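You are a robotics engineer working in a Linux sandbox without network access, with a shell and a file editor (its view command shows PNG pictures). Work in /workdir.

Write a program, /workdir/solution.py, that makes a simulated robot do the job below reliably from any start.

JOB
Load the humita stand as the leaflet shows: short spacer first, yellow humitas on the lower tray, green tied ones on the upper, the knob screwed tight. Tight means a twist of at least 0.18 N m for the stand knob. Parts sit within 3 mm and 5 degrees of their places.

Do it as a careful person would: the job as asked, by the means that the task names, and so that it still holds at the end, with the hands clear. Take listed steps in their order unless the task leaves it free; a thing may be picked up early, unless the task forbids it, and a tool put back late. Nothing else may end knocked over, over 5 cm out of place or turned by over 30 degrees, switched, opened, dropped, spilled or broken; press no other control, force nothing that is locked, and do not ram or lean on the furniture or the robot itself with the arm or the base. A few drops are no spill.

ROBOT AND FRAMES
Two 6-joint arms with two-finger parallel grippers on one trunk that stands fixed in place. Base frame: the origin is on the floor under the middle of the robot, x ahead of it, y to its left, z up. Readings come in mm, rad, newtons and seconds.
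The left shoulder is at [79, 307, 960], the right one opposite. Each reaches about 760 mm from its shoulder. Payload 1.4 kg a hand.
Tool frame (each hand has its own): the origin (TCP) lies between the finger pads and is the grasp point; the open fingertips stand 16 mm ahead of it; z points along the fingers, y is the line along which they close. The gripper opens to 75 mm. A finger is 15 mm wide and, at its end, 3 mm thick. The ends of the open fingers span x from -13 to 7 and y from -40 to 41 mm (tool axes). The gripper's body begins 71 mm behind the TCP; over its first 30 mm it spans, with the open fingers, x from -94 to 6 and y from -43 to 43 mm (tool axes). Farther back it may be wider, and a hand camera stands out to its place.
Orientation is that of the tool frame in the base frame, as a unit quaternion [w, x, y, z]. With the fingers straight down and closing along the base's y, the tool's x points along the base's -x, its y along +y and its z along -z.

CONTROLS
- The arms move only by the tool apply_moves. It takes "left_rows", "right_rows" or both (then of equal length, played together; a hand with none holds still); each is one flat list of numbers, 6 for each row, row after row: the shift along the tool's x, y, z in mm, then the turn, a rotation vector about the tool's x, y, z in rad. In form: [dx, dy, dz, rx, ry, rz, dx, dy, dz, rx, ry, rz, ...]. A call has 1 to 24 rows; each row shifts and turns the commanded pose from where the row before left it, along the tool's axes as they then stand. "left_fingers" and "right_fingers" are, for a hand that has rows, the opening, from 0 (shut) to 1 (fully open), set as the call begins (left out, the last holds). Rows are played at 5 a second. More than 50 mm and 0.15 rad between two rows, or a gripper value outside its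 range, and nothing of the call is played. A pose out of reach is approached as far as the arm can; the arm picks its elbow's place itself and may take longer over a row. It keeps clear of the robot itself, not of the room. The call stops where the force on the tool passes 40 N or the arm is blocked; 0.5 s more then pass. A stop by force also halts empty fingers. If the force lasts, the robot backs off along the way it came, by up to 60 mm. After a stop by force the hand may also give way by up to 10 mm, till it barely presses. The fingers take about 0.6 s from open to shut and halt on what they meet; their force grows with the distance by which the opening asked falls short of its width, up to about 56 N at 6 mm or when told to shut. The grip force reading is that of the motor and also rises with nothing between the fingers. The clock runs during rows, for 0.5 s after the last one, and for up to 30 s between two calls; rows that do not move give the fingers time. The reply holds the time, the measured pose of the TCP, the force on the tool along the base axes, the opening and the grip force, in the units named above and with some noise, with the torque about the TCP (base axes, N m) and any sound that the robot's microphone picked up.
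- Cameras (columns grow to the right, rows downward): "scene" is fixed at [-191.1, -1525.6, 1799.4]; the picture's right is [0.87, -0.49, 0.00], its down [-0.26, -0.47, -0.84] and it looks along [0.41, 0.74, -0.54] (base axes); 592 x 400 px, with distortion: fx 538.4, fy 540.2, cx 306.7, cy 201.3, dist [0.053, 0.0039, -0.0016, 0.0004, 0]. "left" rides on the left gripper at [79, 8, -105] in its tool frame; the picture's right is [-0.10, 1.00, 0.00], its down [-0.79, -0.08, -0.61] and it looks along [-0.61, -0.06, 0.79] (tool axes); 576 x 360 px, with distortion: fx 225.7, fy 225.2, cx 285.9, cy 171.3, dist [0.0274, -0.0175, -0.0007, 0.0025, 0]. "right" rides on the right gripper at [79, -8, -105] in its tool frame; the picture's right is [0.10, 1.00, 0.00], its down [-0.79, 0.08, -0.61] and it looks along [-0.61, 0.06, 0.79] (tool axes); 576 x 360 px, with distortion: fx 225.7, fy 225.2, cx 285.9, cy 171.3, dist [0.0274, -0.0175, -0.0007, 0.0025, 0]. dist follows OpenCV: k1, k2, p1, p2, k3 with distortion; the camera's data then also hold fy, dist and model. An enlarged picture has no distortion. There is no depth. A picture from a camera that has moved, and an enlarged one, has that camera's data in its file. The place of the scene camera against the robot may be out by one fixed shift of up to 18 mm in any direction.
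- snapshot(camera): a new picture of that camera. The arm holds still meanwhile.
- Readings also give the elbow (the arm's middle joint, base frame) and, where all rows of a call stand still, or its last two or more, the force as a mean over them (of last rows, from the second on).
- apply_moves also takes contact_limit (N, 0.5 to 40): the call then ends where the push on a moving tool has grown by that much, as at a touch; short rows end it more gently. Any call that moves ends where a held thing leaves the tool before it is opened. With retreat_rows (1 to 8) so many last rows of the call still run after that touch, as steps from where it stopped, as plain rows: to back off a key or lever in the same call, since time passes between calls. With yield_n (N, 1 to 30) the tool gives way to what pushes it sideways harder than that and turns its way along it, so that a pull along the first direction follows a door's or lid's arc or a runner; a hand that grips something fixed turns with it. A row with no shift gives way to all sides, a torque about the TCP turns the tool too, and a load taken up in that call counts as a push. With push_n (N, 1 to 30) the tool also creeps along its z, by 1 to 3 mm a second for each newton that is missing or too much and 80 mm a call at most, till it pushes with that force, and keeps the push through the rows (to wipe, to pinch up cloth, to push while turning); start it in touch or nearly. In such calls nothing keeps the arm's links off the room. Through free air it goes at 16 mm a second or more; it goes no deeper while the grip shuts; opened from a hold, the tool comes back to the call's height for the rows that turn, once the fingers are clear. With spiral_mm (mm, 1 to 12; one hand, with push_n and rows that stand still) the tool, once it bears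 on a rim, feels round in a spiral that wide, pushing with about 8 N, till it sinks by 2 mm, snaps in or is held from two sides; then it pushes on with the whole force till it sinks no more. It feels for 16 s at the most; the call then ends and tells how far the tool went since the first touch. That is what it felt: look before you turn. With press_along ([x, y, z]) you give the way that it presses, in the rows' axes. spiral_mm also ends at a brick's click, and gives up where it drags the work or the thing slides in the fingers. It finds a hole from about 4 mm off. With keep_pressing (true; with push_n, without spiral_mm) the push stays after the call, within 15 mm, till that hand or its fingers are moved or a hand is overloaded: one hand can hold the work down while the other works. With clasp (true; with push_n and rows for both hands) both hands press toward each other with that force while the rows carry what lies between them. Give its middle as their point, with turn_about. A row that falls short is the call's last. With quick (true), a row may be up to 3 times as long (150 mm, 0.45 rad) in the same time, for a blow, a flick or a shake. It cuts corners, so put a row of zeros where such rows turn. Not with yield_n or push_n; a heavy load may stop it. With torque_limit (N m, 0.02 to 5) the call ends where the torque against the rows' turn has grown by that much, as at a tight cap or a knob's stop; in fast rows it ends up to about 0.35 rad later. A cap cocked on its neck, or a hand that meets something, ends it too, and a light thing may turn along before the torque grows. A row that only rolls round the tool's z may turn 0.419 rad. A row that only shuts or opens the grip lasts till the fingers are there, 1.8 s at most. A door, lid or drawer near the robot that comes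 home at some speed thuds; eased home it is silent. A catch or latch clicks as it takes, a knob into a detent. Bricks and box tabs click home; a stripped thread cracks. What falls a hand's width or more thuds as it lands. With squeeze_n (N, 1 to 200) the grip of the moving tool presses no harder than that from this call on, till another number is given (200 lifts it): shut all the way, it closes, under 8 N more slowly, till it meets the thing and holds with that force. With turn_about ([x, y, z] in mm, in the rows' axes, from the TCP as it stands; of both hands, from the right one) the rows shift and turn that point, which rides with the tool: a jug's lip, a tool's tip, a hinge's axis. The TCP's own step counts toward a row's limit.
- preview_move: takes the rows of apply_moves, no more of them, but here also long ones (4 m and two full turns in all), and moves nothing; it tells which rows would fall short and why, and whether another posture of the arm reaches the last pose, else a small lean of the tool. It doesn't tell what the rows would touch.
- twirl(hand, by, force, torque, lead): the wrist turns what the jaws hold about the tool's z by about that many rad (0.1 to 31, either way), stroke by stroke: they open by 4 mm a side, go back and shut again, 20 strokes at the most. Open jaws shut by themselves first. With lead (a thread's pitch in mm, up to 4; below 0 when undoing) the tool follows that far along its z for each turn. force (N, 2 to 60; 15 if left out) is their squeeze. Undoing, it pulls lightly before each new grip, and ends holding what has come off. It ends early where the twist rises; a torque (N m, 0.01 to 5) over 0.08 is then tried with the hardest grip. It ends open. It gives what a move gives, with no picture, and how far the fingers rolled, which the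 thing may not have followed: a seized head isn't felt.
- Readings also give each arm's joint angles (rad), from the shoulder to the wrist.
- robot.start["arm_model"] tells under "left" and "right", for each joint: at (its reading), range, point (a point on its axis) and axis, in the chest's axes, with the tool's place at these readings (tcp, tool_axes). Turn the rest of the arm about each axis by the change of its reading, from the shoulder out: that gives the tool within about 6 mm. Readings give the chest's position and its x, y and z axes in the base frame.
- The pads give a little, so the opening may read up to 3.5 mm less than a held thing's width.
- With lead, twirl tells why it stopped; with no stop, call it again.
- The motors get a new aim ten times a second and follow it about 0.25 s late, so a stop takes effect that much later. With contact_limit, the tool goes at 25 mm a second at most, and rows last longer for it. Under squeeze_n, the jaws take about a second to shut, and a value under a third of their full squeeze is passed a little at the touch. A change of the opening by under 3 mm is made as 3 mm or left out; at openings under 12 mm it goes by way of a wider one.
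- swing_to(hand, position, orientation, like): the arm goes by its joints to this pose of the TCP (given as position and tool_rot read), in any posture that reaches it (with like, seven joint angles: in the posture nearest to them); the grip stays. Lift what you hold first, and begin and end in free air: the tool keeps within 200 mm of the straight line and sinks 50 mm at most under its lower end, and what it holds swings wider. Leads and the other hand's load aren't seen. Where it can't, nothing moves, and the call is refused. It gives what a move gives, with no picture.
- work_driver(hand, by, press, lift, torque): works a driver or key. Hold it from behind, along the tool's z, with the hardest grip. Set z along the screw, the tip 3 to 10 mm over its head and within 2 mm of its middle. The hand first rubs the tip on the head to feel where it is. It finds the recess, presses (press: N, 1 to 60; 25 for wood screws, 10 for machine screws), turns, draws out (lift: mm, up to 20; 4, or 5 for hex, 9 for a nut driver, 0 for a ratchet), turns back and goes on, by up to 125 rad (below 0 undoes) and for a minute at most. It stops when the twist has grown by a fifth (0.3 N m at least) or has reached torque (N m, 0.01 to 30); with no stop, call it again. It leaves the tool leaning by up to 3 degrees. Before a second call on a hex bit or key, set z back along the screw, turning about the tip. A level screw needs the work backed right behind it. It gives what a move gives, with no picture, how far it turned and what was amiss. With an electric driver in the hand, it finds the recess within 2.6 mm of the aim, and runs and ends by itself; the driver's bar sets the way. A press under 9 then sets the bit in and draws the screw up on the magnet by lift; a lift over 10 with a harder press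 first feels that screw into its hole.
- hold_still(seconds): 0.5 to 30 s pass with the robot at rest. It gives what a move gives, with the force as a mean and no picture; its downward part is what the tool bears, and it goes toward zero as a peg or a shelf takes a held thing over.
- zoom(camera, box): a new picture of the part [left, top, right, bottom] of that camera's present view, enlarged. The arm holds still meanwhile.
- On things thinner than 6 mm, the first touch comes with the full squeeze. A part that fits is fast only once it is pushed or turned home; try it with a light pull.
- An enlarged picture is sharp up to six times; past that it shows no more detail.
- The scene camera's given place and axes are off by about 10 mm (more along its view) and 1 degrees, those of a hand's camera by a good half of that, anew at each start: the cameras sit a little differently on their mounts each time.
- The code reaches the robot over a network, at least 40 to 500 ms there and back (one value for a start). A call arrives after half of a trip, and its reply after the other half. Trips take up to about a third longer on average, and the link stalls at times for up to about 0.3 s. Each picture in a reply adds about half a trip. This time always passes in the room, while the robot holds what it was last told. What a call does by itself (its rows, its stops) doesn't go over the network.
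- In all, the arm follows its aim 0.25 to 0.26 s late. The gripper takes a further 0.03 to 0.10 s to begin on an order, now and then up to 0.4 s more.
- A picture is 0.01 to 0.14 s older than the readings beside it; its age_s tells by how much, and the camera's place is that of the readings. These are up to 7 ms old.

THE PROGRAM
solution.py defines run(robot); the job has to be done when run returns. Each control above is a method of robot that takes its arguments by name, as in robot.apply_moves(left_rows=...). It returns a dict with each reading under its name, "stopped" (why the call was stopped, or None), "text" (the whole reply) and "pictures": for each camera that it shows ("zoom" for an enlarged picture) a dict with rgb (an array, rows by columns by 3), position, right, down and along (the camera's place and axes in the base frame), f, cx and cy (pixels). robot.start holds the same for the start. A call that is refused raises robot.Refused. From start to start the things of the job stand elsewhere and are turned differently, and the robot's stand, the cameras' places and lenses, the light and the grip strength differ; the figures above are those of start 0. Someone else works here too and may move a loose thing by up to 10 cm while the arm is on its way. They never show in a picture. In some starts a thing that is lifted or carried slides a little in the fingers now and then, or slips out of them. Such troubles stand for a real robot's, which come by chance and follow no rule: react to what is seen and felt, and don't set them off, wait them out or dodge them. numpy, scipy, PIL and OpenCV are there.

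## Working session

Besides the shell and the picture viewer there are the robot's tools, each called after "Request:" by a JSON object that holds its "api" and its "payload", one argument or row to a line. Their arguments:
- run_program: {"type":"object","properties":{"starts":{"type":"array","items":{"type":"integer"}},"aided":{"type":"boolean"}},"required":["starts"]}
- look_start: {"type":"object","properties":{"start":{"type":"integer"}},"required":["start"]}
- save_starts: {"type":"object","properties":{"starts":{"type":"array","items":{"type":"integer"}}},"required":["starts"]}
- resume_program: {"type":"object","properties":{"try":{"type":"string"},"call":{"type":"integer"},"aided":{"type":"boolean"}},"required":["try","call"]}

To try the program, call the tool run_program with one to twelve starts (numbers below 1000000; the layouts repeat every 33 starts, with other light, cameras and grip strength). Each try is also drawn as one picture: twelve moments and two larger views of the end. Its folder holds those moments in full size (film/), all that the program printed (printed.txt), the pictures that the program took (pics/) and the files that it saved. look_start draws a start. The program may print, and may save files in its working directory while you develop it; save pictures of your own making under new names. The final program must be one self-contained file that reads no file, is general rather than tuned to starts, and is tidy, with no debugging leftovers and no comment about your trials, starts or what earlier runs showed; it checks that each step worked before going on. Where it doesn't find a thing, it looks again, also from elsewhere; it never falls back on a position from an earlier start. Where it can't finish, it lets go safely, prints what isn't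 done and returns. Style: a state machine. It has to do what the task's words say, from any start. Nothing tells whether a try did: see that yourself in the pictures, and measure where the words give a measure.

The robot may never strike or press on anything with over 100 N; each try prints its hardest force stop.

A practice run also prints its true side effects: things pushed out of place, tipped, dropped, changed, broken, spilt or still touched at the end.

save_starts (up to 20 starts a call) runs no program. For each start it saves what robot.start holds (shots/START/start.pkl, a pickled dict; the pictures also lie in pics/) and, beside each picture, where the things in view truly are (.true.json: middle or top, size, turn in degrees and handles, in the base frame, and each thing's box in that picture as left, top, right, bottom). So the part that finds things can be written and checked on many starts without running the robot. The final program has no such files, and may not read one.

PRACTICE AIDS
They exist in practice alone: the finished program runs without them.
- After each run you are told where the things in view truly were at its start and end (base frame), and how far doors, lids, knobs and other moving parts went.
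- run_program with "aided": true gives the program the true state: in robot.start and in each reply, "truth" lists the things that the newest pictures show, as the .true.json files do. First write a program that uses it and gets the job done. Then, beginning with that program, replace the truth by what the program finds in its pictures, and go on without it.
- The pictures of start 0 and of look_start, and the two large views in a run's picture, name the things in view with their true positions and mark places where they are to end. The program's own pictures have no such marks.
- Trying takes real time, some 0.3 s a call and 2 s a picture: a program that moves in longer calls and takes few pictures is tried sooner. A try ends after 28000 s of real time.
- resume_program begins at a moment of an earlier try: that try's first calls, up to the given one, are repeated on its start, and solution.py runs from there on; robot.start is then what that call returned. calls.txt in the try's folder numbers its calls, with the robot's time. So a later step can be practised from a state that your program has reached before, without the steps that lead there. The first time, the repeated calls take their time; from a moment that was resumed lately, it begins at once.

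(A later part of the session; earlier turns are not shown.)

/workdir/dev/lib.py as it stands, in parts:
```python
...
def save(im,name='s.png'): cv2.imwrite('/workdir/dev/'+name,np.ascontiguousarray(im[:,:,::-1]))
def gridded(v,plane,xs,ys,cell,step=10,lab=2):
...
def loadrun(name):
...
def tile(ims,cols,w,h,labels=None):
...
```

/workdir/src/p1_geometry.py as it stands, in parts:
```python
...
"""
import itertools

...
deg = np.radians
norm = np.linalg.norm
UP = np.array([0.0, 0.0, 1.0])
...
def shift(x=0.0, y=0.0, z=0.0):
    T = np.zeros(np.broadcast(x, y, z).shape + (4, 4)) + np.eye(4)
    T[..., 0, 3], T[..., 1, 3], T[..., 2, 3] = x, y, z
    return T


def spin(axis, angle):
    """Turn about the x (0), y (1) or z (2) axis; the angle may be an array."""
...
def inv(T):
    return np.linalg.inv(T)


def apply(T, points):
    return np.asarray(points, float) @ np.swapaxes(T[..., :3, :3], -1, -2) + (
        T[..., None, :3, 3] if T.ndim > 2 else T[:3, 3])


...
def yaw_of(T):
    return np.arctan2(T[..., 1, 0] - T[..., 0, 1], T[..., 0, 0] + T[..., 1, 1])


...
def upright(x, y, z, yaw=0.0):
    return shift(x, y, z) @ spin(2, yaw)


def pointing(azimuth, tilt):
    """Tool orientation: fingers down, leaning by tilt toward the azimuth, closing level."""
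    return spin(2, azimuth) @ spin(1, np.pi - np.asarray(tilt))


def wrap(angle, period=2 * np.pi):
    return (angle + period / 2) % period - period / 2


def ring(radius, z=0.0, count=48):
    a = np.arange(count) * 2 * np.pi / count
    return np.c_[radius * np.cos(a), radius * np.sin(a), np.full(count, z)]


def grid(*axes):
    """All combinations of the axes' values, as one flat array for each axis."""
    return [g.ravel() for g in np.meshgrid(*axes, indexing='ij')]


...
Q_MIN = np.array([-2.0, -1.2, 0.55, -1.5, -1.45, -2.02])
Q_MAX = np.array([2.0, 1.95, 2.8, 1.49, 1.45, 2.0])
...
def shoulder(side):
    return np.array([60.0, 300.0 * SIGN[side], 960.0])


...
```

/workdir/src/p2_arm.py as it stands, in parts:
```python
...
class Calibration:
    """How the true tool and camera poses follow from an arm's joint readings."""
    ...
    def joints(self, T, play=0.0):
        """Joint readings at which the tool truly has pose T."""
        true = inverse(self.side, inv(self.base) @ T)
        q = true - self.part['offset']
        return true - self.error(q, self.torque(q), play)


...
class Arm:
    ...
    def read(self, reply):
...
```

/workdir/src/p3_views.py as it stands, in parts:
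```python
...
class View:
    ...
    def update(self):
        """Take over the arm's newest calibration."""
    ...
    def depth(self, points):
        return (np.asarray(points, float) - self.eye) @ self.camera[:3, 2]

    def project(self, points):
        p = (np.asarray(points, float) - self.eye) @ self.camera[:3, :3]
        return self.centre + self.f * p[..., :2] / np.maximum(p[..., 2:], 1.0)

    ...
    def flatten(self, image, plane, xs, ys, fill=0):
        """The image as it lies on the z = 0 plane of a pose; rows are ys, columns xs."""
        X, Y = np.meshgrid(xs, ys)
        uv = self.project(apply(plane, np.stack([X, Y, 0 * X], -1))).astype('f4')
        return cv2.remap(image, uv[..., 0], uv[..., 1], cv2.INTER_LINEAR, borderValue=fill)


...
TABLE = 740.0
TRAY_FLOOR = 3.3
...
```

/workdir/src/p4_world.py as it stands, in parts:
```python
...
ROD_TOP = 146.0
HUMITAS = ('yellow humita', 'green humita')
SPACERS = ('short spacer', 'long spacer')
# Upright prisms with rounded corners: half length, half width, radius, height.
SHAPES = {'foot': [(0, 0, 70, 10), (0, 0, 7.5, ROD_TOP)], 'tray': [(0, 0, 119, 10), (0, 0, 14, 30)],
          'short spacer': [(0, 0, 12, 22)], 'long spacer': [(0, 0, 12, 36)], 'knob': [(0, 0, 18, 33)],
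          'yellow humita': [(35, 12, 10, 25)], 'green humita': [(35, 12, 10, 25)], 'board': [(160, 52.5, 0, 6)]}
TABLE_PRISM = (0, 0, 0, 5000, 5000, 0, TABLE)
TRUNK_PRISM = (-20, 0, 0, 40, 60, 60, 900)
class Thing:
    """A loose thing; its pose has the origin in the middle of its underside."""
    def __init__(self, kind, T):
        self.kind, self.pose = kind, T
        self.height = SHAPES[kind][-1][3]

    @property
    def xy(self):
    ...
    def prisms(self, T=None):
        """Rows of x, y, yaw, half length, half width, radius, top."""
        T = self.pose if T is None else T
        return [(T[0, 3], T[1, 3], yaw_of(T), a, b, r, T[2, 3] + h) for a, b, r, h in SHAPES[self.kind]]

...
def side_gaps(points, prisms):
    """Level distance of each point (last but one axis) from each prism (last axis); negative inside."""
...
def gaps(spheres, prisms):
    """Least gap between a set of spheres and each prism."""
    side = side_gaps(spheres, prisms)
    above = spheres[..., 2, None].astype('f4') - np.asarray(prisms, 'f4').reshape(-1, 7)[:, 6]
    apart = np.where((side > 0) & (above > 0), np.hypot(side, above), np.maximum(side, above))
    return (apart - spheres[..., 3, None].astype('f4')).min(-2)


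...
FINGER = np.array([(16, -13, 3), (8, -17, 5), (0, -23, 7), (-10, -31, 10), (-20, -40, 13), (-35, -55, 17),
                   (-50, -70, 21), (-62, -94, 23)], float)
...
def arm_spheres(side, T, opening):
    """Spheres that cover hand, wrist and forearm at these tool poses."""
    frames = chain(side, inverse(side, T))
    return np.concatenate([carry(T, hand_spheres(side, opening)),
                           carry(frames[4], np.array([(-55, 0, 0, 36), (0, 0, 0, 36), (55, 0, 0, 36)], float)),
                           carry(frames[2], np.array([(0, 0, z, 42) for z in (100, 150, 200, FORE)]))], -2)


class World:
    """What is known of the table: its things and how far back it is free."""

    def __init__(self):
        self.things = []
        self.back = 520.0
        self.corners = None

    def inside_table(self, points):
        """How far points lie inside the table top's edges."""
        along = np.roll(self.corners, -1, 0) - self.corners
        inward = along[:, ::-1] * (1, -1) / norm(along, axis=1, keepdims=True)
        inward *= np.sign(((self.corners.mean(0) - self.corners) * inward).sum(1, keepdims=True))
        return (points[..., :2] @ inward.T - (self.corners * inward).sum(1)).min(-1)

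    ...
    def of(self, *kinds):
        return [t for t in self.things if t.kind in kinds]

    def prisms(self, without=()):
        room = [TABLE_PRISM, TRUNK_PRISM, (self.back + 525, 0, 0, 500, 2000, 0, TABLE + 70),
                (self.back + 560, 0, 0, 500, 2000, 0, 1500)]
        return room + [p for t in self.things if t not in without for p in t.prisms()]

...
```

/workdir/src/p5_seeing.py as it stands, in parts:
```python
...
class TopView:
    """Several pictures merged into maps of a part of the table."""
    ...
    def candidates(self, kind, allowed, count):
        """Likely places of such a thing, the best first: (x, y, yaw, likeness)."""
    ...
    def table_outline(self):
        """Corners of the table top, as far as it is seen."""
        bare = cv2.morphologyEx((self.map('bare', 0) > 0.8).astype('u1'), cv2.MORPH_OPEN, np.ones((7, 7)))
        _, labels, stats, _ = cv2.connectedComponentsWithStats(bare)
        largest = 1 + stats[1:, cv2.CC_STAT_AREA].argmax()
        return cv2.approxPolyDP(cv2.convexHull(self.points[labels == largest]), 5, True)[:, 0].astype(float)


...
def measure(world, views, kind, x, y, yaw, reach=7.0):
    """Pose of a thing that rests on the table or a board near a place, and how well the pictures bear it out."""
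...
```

View /workdir/dev/m1.png

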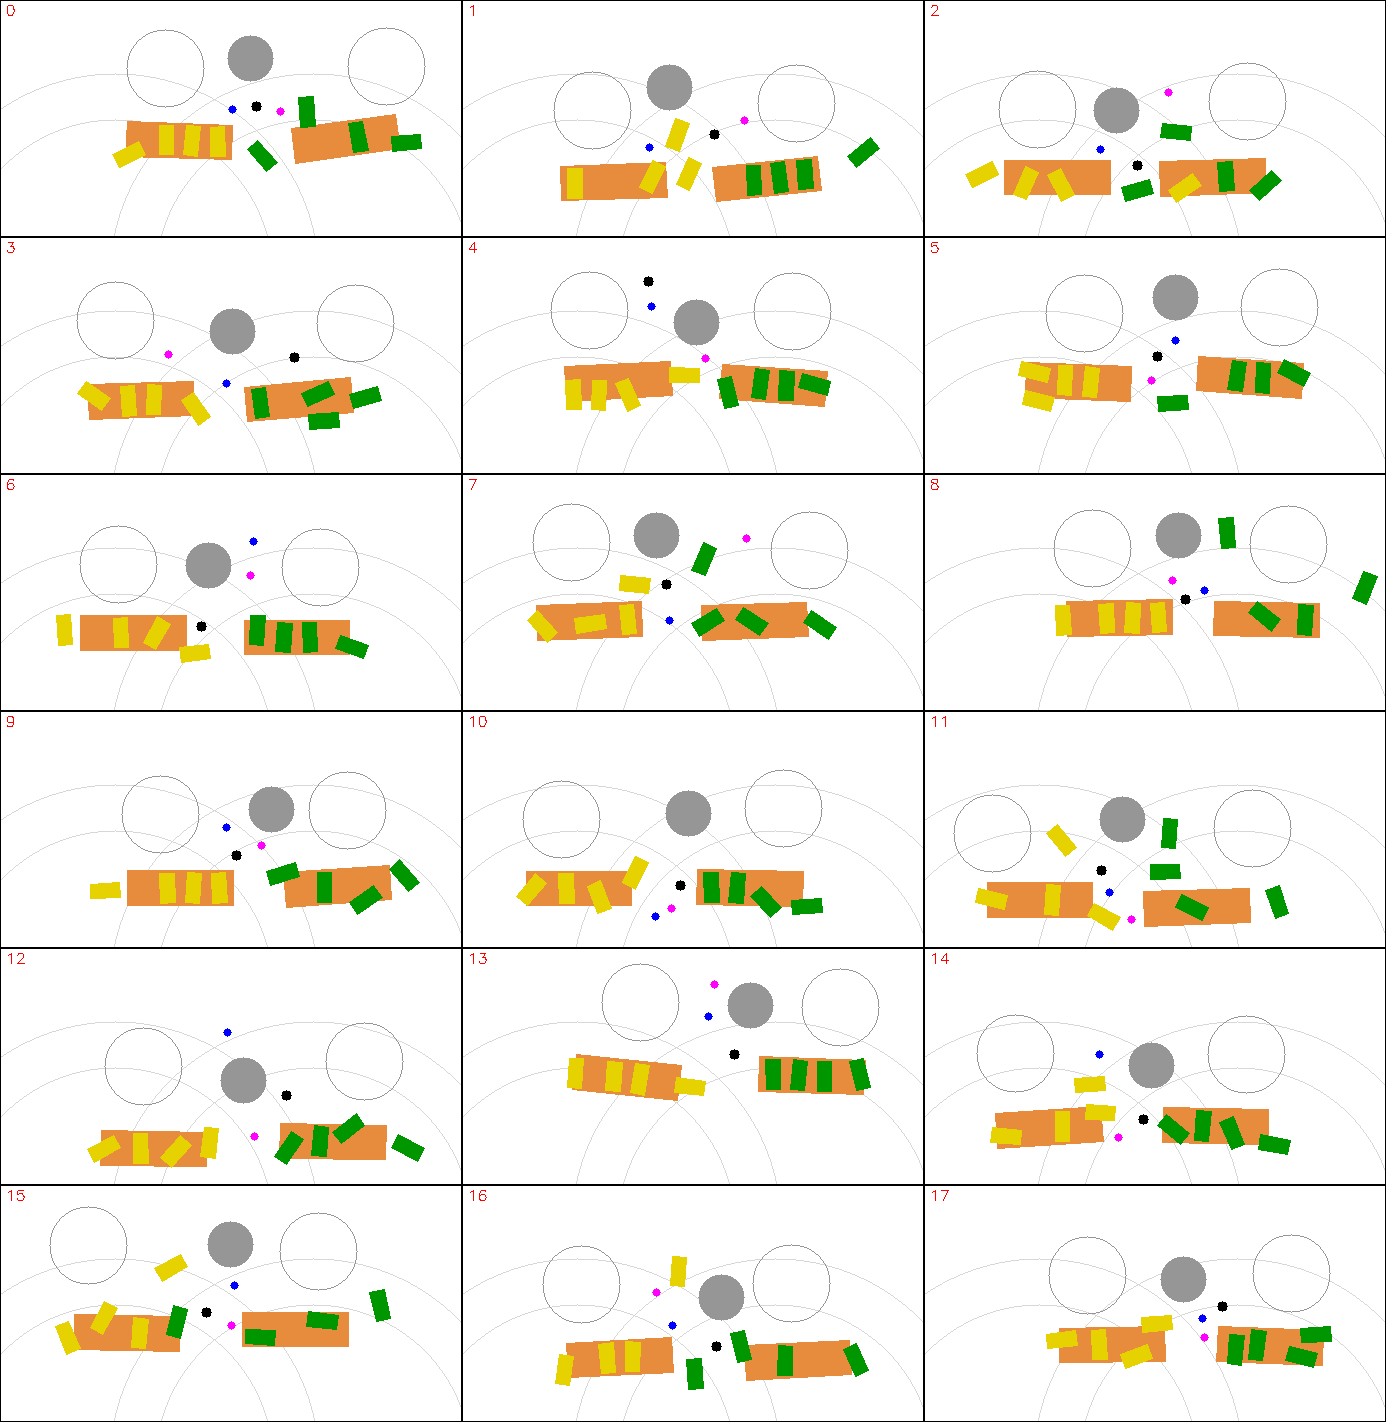

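View /workdir/dev/m0.png

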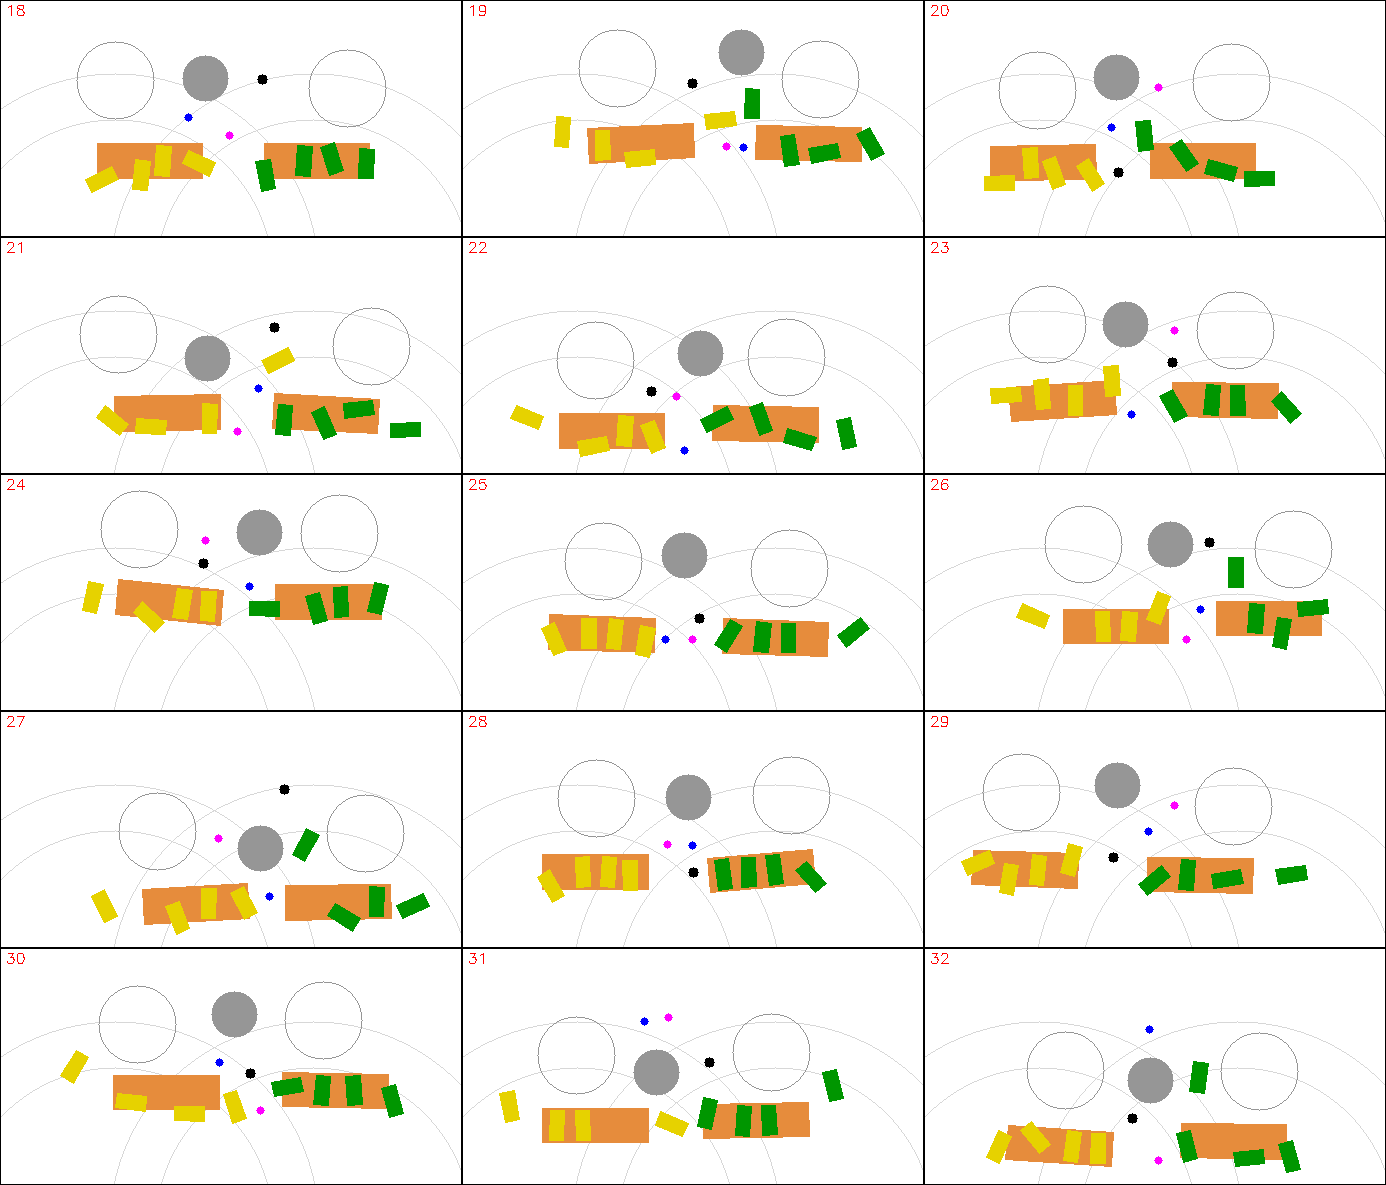

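```bash
cd /workdir; cat > dev/a18.py <<'E'
exec(open('/workdir/dev/lib.py').read())
ims=[];lab=[]
for n in ('015_start22','015_start45'):
    D=loadrun(n)
    for v in D['views']:
        if v[0]=='foot': ims.append(v[1].rgb); lab.append(f'{n} {v[3]} yaw {np.degrees(yaw_of(v[2])):.0f}')
save(tile(ims,3,480,300,lab))
E
python dev/a18.py
```

```text
(no output)
```

View /workdir/dev/s.png

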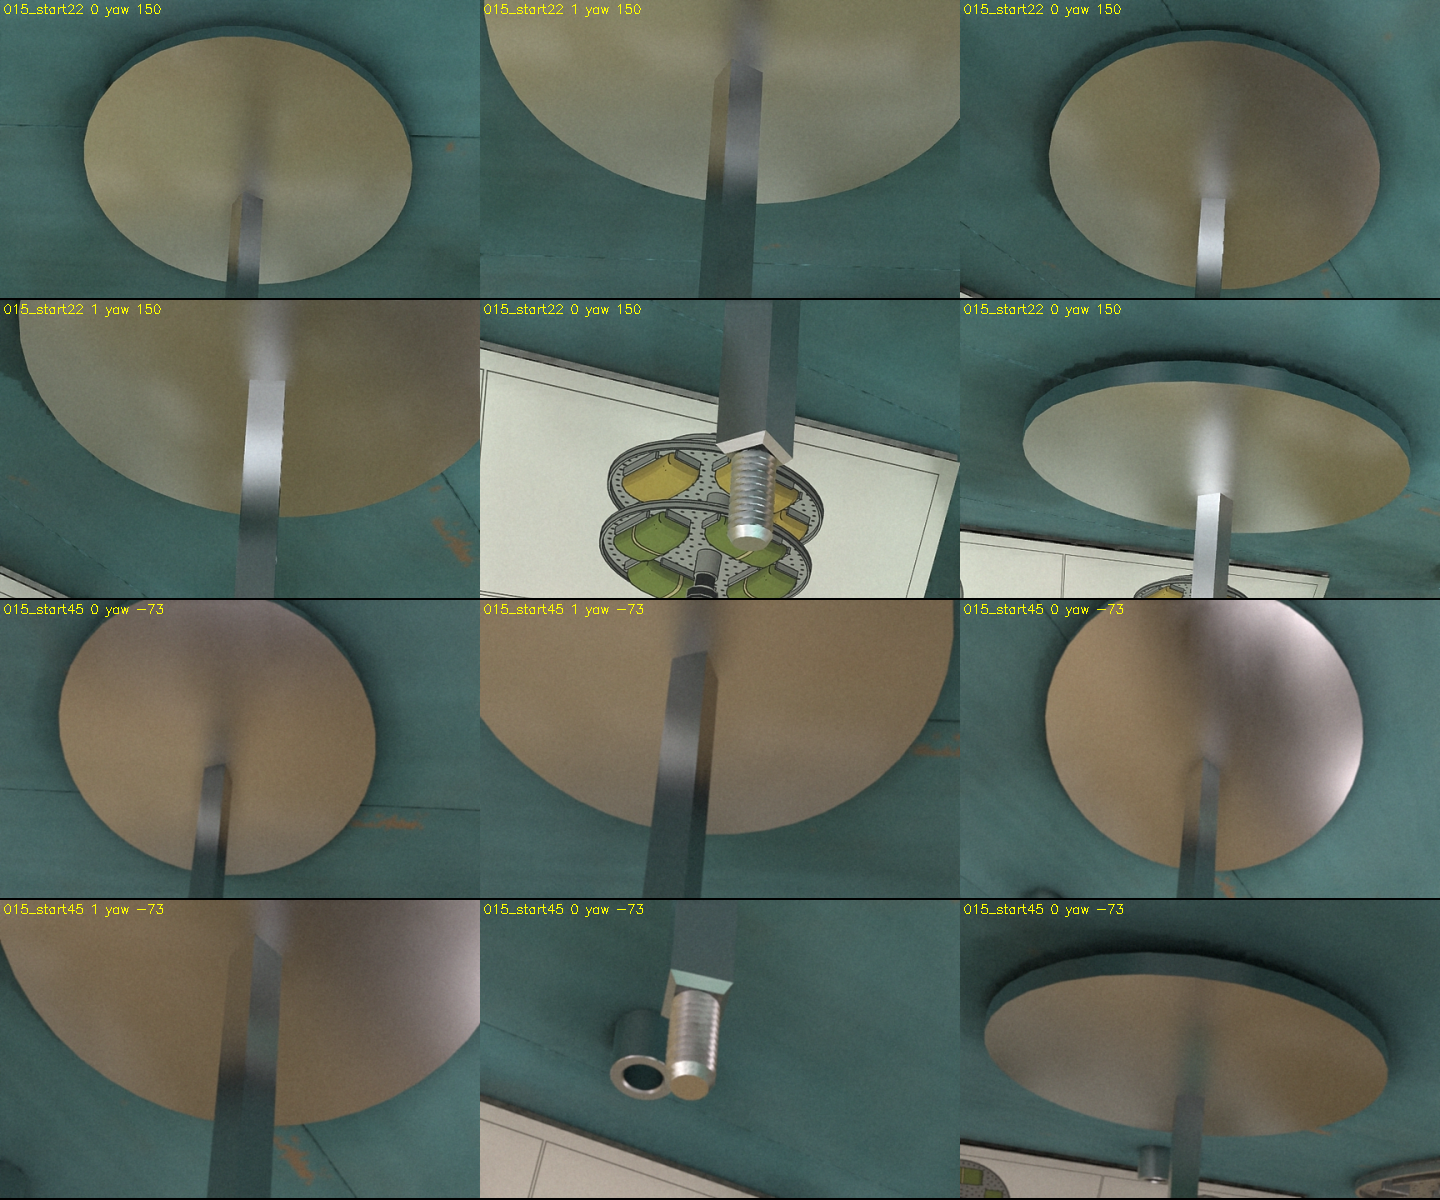

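```bash
cd /workdir; cat > dev/a18.py <<'E'
exec(open('/workdir/dev/lib.py').read())
ims=[];lab=[]
for n in ('015_start22','015_start45'):
    D=loadrun(n)
    F=[v for v in D['views'] if v[0]=='foot']
    T0=D['fix']@F[0][2]
    T,m=measure(World(),[F[0][1],F[2][1],F[5][1]],'foot',*T0[:2,3],yaw_of(T0)); print(T[:3,3],T0[:3,3],m)
    v=F[4][1]; d=v.eye-T[:3,3]; az=np.arctan2(d[1],d[0]); print(np.degrees(np.arctan2(d[2]-140,norm(d[:2]))), np.degrees(az), np.degrees(yaw_of(T0)))
    plane=upright(*T[:2,3],TABLE,az+np.pi/2)@spin(0,-np.pi/2)
    ims.append(gridded(v,plane,(-14,14),(-156,-112),0.05,step=2,lab=2))
save(np.hstack(ims))
E
python dev/a18.py
```

```text
[542.84 -68.81 738.54] [543.23 -69.28 740.  ] 0.9758454106280193
26.65470705606642 -152.108263811454 150.371062859369
[490.76 -98.08 739.07] [491.24 -97.57 740.  ] 0.9672131147540983
40.432491011803336 -156.06814703863185 -73.87108149750293
```

View /workdir/dev/s.png

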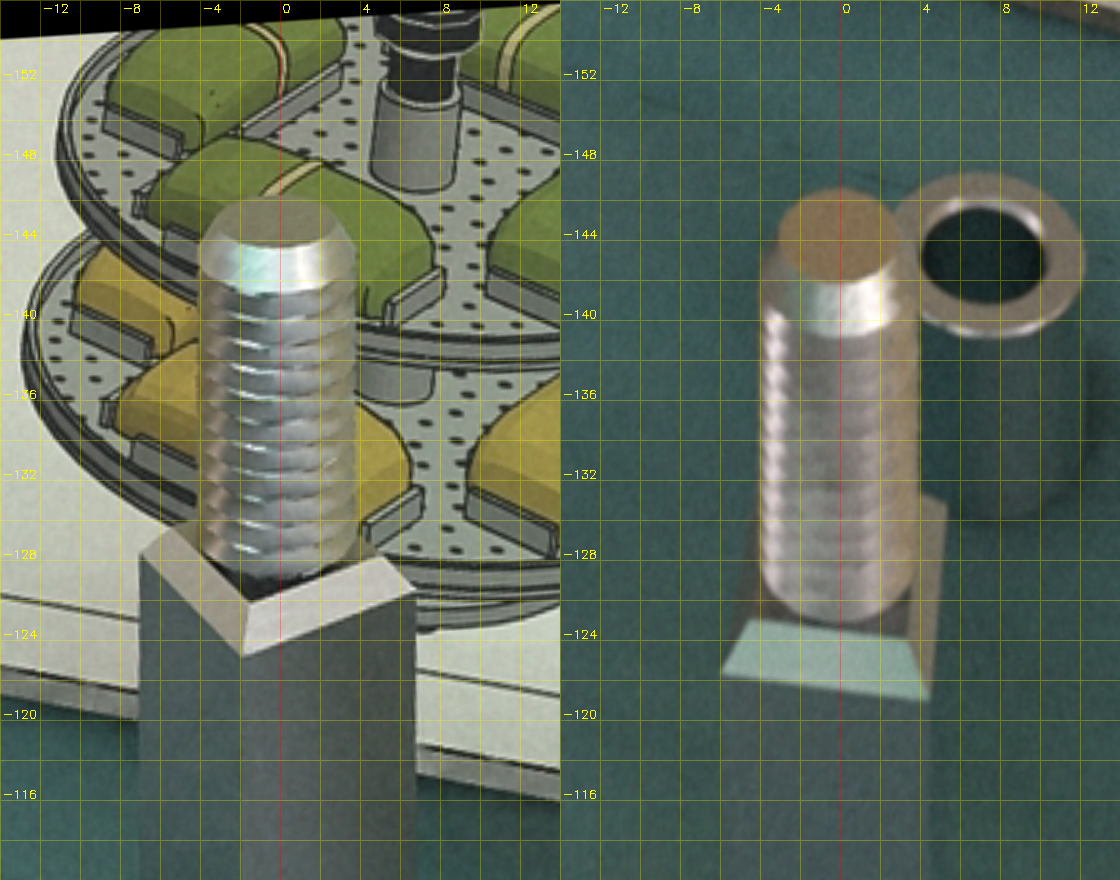

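```bash
cd /workdir; cat >> src/p5_seeing.py <<'E'

# ---------------------------------------------------------------- the top of the rod

ROD_SQUARE = 128.0


def rod_edges(eye, lowest):
    """Edges of the rod above a height that show from an eye in the foot's frame, as pairs of ends."""
    bearing = np.arctan2(eye[1], eye[0])
    edges = [apply(spin(2, bearing), [(0, y, 131), (0, y, 144)]) for y in (-4, 4)]
    tip, collar = ring(3, ROD_TOP, 16), apply(spin(2, bearing - np.pi / 2), ring(4, 144, 16)[1:8])
    edges += list(zip(tip, np.roll(tip, 1, 0))) + list(zip(collar, collar[1:]))
    for face in spin(2, np.arange(4) * np.pi / 2):
        x, y, z = apply(inv(face), eye)
        lines = [[(5, 5, ROD_SQUARE), (5, 5, lowest)]] if max(x, y) > 5 else []
        if 2 * x + z - ROD_SQUARE > 0.2 * norm([x, y]):
            lines += [[(5, -5, ROD_SQUARE), (5, 5, ROD_SQUARE)], [(4, -4, 130), (4, 4, 130)]]
        if max(x, y) > 5:
            lines += [[(5, 5, ROD_SQUARE), (4, 4, 130)]]
        edges += [apply(face, line) for line in lines]
    return np.array(edges)


def find_rod(views, T, lowest, yaws, reach=3.0):
    """The foot's pose from the rod's top, trying the given changes of yaw, and how clearly the edges showed."""
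    cell, half, middle = 0.125, 34.0, apply(T, (0, 0, 134))
    axis, span = np.arange(-half, half, cell), int(reach / cell)
    scores, planes = [], []
    for view in views:
        plane = shift(*middle - view.eye) @ view.camera
        image = view.flatten(np.log(view.rgb.astype('f4') + 10), plane, axis, axis, (np.nan,) * 3)
        dx, dy = (cv2.Sobel(cv2.GaussianBlur(image, (0, 0), 1.4), cv2.CV_32F, *order) for order in ((1, 0), (0, 1)))
        maps = []
        for a in np.arange(12) * np.pi / 12:
            across = norm(dy * np.cos(a) - dx * np.sin(a), axis=2) - norm(dx * np.cos(a) + dy * np.sin(a), axis=2)
            maps.append(np.nan_to_num(across / (np.abs(across) + 0.3)))
        votes = np.zeros((len(yaws), 2 * span + 1, 2 * span + 1), 'f4')
        for k, yaw in enumerate(yaws):
            F = T @ spin(2, yaw)
            ends = (view.project(apply(F, rod_edges(apply(inv(F), view.eye), lowest))) - view.project(middle))
            for a, b in ends * view.depth(middle) / view.f:
                count = int(norm(b - a) / 0.6) + 1
                edge = maps[int(round(np.arctan2(*(b - a)[::-1]) / np.pi * 12)) % 12]
                for x, y in np.round((a + np.outer(np.arange(count) + 0.5, b - a) / count + half) / cell).astype(int):
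                    votes[k] += (edge[y - span:y + span + 1, x - span:x + span + 1] - 0.1) * norm(b - a) / count
        scores.append(votes)
        planes.append(plane)
    total = sum(votes.max((1, 2)) for votes in scores)
    best = total.argmax()
    rows, offsets = [UP / 0.4, (0.1, 0, 0), (0, 0.1, 0)], [0, 0, 0]
    for votes, plane, view in zip(scores, planes, views):
        y, x = np.unravel_index(votes[best].argmax(), votes[best].shape)
        ray = (middle - view.eye) / view.depth(middle)
        for k, offset in enumerate(((x - span) * cell, (y - span) * cell)):
            rows.append((plane[:3, k] - plane[:3, 2] * (ray @ plane[:3, k])) / 0.3)
            offsets.append(offset / 0.3)
    near = np.maximum(total - 0.9 * total[best], 0) * (np.abs(wrap(yaws - yaws[best], np.pi / 2)) < deg(8)) + 1e-9
    yaw = yaws[best] + np.average(wrap(yaws - yaws[best], np.pi / 2), weights=near)
    move = np.linalg.lstsq(np.array(rows), offsets, rcond=None)[0]
    return shift(*move) @ T @ spin(2, yaw), total[best] / len(views)
E
cat > dev/a19.py <<'E'
exec(open('/workdir/dev/lib.py').read())
for n in ('015_start22','015_start45'):
    D=loadrun(n)
    F=[v for v in D['views'] if v[0]=='foot']
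    T0=D['fix']@F[0][2]
    T,m=measure(World(),[F[0][1],F[2][1],F[5][1]],'foot',*T0[:2,3],0.3); T[2,3]=738.7
    t0=time.time()
    R,s=find_rod([F[4][1]],T,108,deg(np.arange(-45,45,1.5)))
    print(R[:3,3]-T[:3,3],np.degrees(wrap(yaw_of(R)-yaw_of(T0),np.pi/2)),s,time.time()-t0)
    R,s=find_rod([F[4][1]],shift(0,9,0)@T,108,deg(np.arange(-45,45,1.5))); print('false',s)
for n in ('010_start7','010_start53','015_start22','015_start45'):
    D=loadrun(n); V=[v[1] for v in D['views'] if v[0]=='half'] ; V=[V[i:i+2] for i in range(0,len(V),2)] or [[v[1]] for v in D['views'] if v[0]=='survey']
    for a in D['arms'].values(): a.cal=Calibration(a.side)
    for vs in V:
        for v in vs: v.update()
        t0=time.time(); top=TopView(vs,(250,-800),(1000,800),4.0); s=''
        for x,y,_,l in top.candidates('tray',1,3):
            d=min(norm(T[:2,3]-(x,y)) for k,T in D['truth'] if k=='tray')
            s+=f'  {l:.2f} off {d:.0f} dist {norm(vs[0].eye-(x,y,740)):.0f}'
        print(n,vs[0].arm.side,s,round(time.time()-t0,2))
E
python dev/a19.py
```

```text
[1.54 1.16 0.01] -0.5062836521288875 64.114555 0.36785006523132324
false 13.004686
[-0.3  -0.16 -0.  ] 1.2482794737850307 64.92146 0.3394155502319336
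false 6.1637826
010_start7 right   0.50 off 347 dist 890  0.47 off 328 dist 623  0.42 off 448 dist 480 0.02
010_start7 right   0.91 off 29 dist 467  0.55 off 397 dist 742  0.53 off 319 dist 712 0.02
010_start7 right   0.95 off 18 dist 530  0.93 off 55 dist 651  0.62 off 324 dist 683 0.02
010_start7 right   0.98 off 25 dist 628  0.56 off 66 dist 703  0.30 off 522 dist 396 0.02
010_start7 left   0.51 off 349 dist 977  0.45 off 414 dist 632  0.40 off 402 dist 890 0.02
010_start7 left   0.94 off 25 dist 497  0.58 off 331 dist 764  0.47 off 462 dist 743 0.02
010_start7 left   0.99 off 18 dist 508  0.98 off 31 dist 726  0.48 off 291 dist 980 0.02
010_start7 left   0.99 off 22 dist 618  0.62 off 41 dist 769  0.46 off 335 dist 965 0.02
010_start53 right   0.71 off 40 dist 549  0.53 off 531 dist 485  0.48 off 439 dist 626 0.02
010_start53 right   0.98 off 29 dist 472  0.56 off 499 dist 736  0.48 off 265 dist 699 0.02
010_start53 right   0.99 off 24 dist 468  0.97 off 42 dist 623  0.55 off 272 dist 645 0.02
010_start53 right   0.98 off 25 dist 566  0.76 off 50 dist 669  0.33 off 482 dist 930 0.02
010_start53 left   0.63 off 31 dist 552  0.46 off 307 dist 904  0.38 off 291 dist 1006 0.02
010_start53 left   1.00 off 5 dist 468  0.49 off 311 dist 719  0.43 off 297 dist 843 0.02
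010_start53 left   0.98 off 16 dist 477  0.96 off 11 dist 660  0.55 off 316 dist 674 0.02
010_start53 left   0.99 off 17 dist 572  0.76 off 33 dist 713  0.48 off 454 dist 977 0.02
015_start22 right   0.80 off 38 dist 474  0.35 off 285 dist 592  0.32 off 420 dist 549 0.03
015_start22 right   0.82 off 26 dist 397  0.46 off 530 dist 745  0.45 off 406 dist 1011 0.04
015_start22 right   0.87 off 55 dist 534  0.52 off 30 dist 443  0.46 off 388 dist 664 0.03
015_start22 right   0.96 off 18 dist 520  0.56 off 50 dist 584 0.03
015_start22 left   0.91 off 19 dist 511  0.49 off 512 dist 495  0.40 off 265 dist 689 0.04
015_start22 left   0.90 off 37 dist 444  0.46 off 376 dist 956  0.42 off 611 dist 740 0.05
015_start22 left   0.80 off 43 dist 414  0.52 off 223 dist 534  0.51 off 65 dist 700 0.05
015_start22 left   0.94 off 20 dist 493 0.05
015_start45 right   0.42 off 256 dist 592 0.03
015_start45 right   0.87 off 43 dist 441  0.38 off 397 dist 1005  0.36 off 424 dist 681 0.04
015_start45 right   0.70 off 76 dist 507  0.67 off 59 dist 603  0.59 off 438 dist 642 0.04
015_start45 right   0.97 off 58 dist 557  0.23 off 67 dist 613 0.04
015_start45 left   0.86 off 53 dist 492  0.54 off 523 dist 469  0.49 off 481 dist 527 0.04
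015_start45 left   0.83 off 30 dist 431  0.50 off 474 dist 494  0.43 off 599 dist 731 0.04
015_start45 left   0.83 off 80 dist 687  0.75 off 18 dist 408  0.49 off 390 dist 771 0.04
015_start45 left   0.89 off 34 dist 500  0.25 off 323 dist 536 0.03
```

```bash
cd /workdir; python - <<'E'
import re
s=open('src/p4_world.py').read()
s=s.replace("'tray': [(0, 0, 119, 10), (0, 0, 14, 30)]","'tray': [(0, 0, 119, 11), (0, 0, 14, 30)]")
s=s.replace("""        self.height = SHAPES[kind][-1][3]
""","""        self.height = SHAPES[kind][-1][3]
        self.grasp = None       # the tool's pose in the thing's frame, while it is held
""")
s=s.replace("""    def __init__(self):
        self.things = []
        self.back = 520.0
        self.corners = None
""","""    def __init__(self, things=(), back=520.0, corners=None):
        self.things, self.back, self.corners = list(things), back, corners

    def changed(self, without=(), plus=()):
        \"\"\"A world to plan in, with some things taken away and others added.\"\"\"
        return World([t for t in self.things if t not in without] + list(plus), self.back, self.corners)
""")
open('src/p4_world.py','w').write(s)
E
cat > src/p6_planning.py <<'E'


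# ---------------------------------------------------------------- planning

PINCH = np.array([-1.0, 0.0, 9.0])      # the middle of the fingertips' pads
# Width between the fingers, height of their lowest corner, squeeze, weight, preferred tilt.
Grip = collections.namedtuple('Grip', 'width corner squeeze weight tilt')
GRIPS = {'foot': Grip(10, 102, 60, 11.5, 45), 'tray': Grip(27, 9, 60, 2.5, 42),
         'short spacer': Grip(24, 5, 30, 0.4, 42), 'long spacer': Grip(24, 13, 30, 0.6, 25),
         'knob': Grip(35, 15, 30, 0.3, 25),
         'yellow humita': Grip(44, 7.5, 4.5, 0.8, 10), 'green humita': Grip(44, 7.5, 4.5, 0.8, 10)}
# The leaflet's order, with the height at which each part sits on the stand.
STEPS = [('short spacer', 10.0), ('tray', 32.0), ('yellow humita', 32.0 + TRAY_FLOOR), ('long spacer', 62.0),
         ('tray', 98.0), ('green humita', 98.0 + TRAY_FLOOR), ('knob', ROD_SQUARE)]
POCKETS = spin(2, np.arange(4) * np.pi / 2) @ upright(74.5, 0, TRAY_FLOOR, np.pi / 2)
NEVER = 1000.0
Transfer = collections.namedtuple('Transfer', 'cost arm thing grasp target')


def level(T):
    return upright(T[0, 3], T[1, 3], T[2, 3], yaw_of(T))


def turns(kind):
    """The turns about the vertical that leave such a thing looking the same."""
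    count = 2 if kind in HUMITAS else 4 if kind in ('foot', 'tray') else 24
    return spin(2, np.arange(count) * 2 * np.pi / count)


def lean(grasp):
    """How far the fingers lean from the vertical of the thing that they hold."""
    return np.arctan2(-grasp[..., 2, 0], -grasp[..., 2, 2])


def over_rod(seat):
    """The pose at which a part that is to sit here waits above the rod's tip."""
    return shift(z=TABLE + ROD_TOP + 7 - seat[..., 2, 3]) @ seat


def release_pose(kind, seat, grasp):
    """How far a part can be lowered on the rod before the rod's tip nears the hand's body."""
    tilt = lean(grasp)
    free = (64 - 5 * np.abs(np.sin(tilt))) / np.maximum(np.cos(tilt), 0.1)
    pinch = grasp[..., 2, :3] @ PINCH + grasp[..., 2, 3]
    return shift(z=np.maximum(0, TABLE + ROD_TOP - free - pinch - seat[..., 2, 3])) @ seat


def reach_cost(arm, T):
    """How awkward tool poses are for an arm."""
    q = arm.cal.joints(T)
    room = np.delete(np.minimum(q - Q_MIN, Q_MAX - q), 2, -1).min(-1)
    elbow = q[..., 2]
    return (np.maximum(0, 1.0 - elbow) ** 2 * 4 + np.maximum(0, Q_MIN[2] + 0.05 - elbow) * 25
            + np.maximum(0, 0.2 - room) ** 2 * 15 + 0.15 * q[..., 4] ** 2 + 0.05 * q[..., 5] ** 2
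            + NEVER * ((room < 0.02) | (elbow < 0.38) | (elbow > Q_MAX[2] - 0.1)))


def crowding_cost(world, arm, T, opening):
    """How near the arm comes to other things, at these tool poses and on its way down to them."""
    spheres = arm_spheres(arm.side, T, opening)
    flat = [TABLE_PRISM] + [t.prisms()[0] for t in world.of('board', 'tray', 'foot')]
    tall = [p for p in world.prisms() if p not in flat]
    fingers = 10 * len(FINGER)
    tips, rest = gaps(spheres[..., :fingers, :], flat).min(-1), gaps(spheres[..., fingers:, :], flat).min(-1)
    others = np.minimum(gaps(spheres, tall).min(-1), rest)
    return np.maximum(0, 14 - others) ** 2 / 60 + NEVER * ((others < 3) | (tips < 0.5))


def openings(kind):
    """Openings for taking a thing: the usual one and a close one."""
    return GRIPS[kind].width + 20, GRIPS[kind].width + 9


def grasps(world, arm, thing):
    """The grasps by which an arm can take a thing from where it is, with their costs."""
    grip, frame = GRIPS[thing.kind], level(thing.pose)
    count = 2 if thing.kind in HUMITAS else 24
    azimuth, tilt, extra = grid(np.arange(count) * 2 * np.pi / count,
                                deg(np.arange(-10, 81 if thing.kind == 'foot' else 61, 5)), [0, 3.5])
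    height = grip.corner + extra + 7 * np.cos(tilt) + np.where(tilt > 0, 8, -12) * np.sin(tilt)
    options = shift(z=height) @ pointing(azimuth, tilt) @ shift(*-PINCH)
    cost = reach_cost(arm, frame @ options) + ((tilt - deg(grip.tilt)) / deg(35)) ** 2 * 0.5 + 0.15 * extra
    if thing.kind == 'foot':
        cost += 4 * (np.abs(wrap(azimuth, np.pi / 2)) > 0.01)
    options, cost = options[cost < NEVER], cost[cost < NEVER]
    if len(cost):
        others = world.changed([thing])
        wide, close = (crowding_cost(others, arm, frame @ options, opening) for opening in openings(thing.kind))
        cost += np.minimum(wide, close + 0.7)
    return options[cost < NEVER], cost[cost < NEVER]


def best_placing(world, arm, thing, options, cost, targets, on_rod=False):
    """The cheapest of these grasps together with one of the target poses, or None."""
    targets = (np.reshape(targets, (-1, 1, 4, 4)) @ turns(thing.kind)).reshape(-1, 4, 4)
    which, where = grid(np.arange(len(options)), np.arange(len(targets)))
    toward = (targets[where, :3, :3] @ options[which, :3, 1:2])[..., 0]
    ahead = np.cross(targets[where, :3, 3] - shoulder(arm.side), toward)[:, 2] > -150
    which, where = which[ahead], where[ahead]
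    if not len(which):
        return None
    low = high = targets[where]
    if on_rod:
        low, high = release_pose(thing.kind, low, options[which]), over_rod(low)
    else:
        high = shift(z=15) @ low
    cost = cost[which] + np.maximum(reach_cost(arm, low @ options[which]), reach_cost(arm, high @ options[which]))
    order = np.argsort(cost)[:150]
    order = order[cost[order] < NEVER]
    if not len(order):
        return None
    stack = [t for t in world.of('foot', 'tray', *SPACERS) if on_rod and norm(t.xy - targets[0, :2, 3]) < 10]
    cost = cost[order] + crowding_cost(world.changed([thing] + stack), arm,
                                       shift(z=4) @ low[order] @ options[which[order]], openings(thing.kind)[1])
    best = order[cost.argmin()]
    return Transfer(cost.min(), arm, thing, options[which[best]], targets[where[best]]) if cost.min() < NEVER else None


def cheapest(transfers):
    return min(filter(None, transfers), key=lambda t: t.cost, default=None)


def direct(world, arms, thing, targets, on_rod=False):
    """The best way to bring a thing to one of the targets in one go, or None."""
    return cheapest(best_placing(world, arm, thing, *grasps(world, arm, thing), targets, on_rod) for arm in arms)


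def free_places(world, thing, keep_out):
    """Poses at which a thing could be put down, with the room round each."""
    yaws = deg(np.arange(0, 180, 15)) if thing.kind in HUMITAS else [0.0]
    x, y, yaw = grid(np.arange(200, world.back, 15.0), np.arange(-660, 661, 15.0), yaws)
    near = np.hypot(x - 60, np.abs(y) - 300)
    keep = (near > 230) & (near < 640) & (world.inside_table(np.c_[x, y]) > 30)
    places = upright(x[keep], y[keep], TABLE, yaw[keep])
    rim = apply(places, thing.rim()[::2])
    solid = [p for t in world.things if t is not thing and t.kind != 'board' for p in t.prisms()[:1]]
    room = np.minimum(side_gaps(rim, solid + keep_out).min((1, 2)), world.inside_table(rim).min(1) + 5)
    room = np.minimum(room, side_gaps(places[:, :2, 3], solid + keep_out).min(1))
    boards = side_gaps(rim, [b.prisms()[0] for b in world.of('board')] + [TRUNK_PRISM]).min(2)
    on_board = boards.max(1) < (2 if thing.kind in HUMITAS else -5)
    places[on_board, 2, 3] += 6
    good = (room > 14) & (on_board | (boards.min(1) > 7))
    return places[good], room[good]


def set_aside(world, arms, thing, keep_out, onward):
    """The best way to put a thing down elsewhere; onward(thing) is the cost of going on from there."""
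    places, room = free_places(world, thing, keep_out)
    holds = {arm: grasps(world, arm, thing) for arm in arms}
    found = []
    for first, second in itertools.product([arm for arm in arms if len(holds[arm][1])], arms):
        guess = np.maximum(0, 35 - room) / 15 + norm(places[:, :2, 3] - thing.xy, axis=1) / 500
        for arm in (first, second):
            way = places[:, :2, 3] - shoulder(arm.side)[:2]
            askew = wrap(yaw_of(places) - np.arctan2(way[:, 1], way[:, 0]), np.pi) * (thing.kind in HUMITAS)
            guess += np.maximum(0, norm(way, axis=1) + 70 * askew ** 2 - 480) ** 2 / 6000 + 0.2 * askew ** 2
        for _ in range(6):
            if not len(guess) or guess.min() > 12:
                break
            k = guess.argmin()
            transfer = best_placing(world, first, thing, *holds[first], places[k])
            if transfer:
                cost = transfer.cost + max(0, 35 - room[k]) / 15 + norm(places[k, :2, 3] - thing.xy) / 500
                found.append(transfer._replace(cost=cost + onward(Thing(thing.kind, transfer.target))))
            guess[norm(places[:, :2, 3] - places[k, :2, 3], axis=1) < 40] = NEVER
    best = cheapest(found)
    return best if best and best.cost < NEVER else None
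E
sed -i 's/^import itertools/import collections\nimport itertools/' src/p1_geometry.py
python - <<'E'
exec(open('/workdir/dev/lib.py').read())
import glob
for n in ('010_start7','010_start53','015_start22','015_start45'):
    D=loadrun(n); V=[v[1] for v in D['views'] if v[0]=='half'] or [v[1] for v in D['views'] if v[0]=='survey']
    top=TopView(V,(150,-800),(1050,800)); print(n,top.table_outline().ravel(),[T[:2,3] for k,T in D['truth'] if k=='board'])
E
```

```text
010_start7 [1048.  666.  376.  674.  364.  660.  362. -608.  364. -662.  374. -676. 1048. -668.] [array([455., 264.]), array([ 454., -237.])]
010_start53 [1048.  718.  320.  724.  314.  708.  314. -594.  324. -626. 1048. -614.] [array([ 412., -195.]), array([407., 288.])]
015_start22 [ 964. -718.  960.  624.  212.  626.  220. -724.] [array([312., 195.]), array([ 333., -270.])]
015_start45 [ 970.  558.  248.  572.  216.  142.  202. -780.  944. -786.  974.  448.] [array([ 313., -359.]), array([292., 184.])]
```

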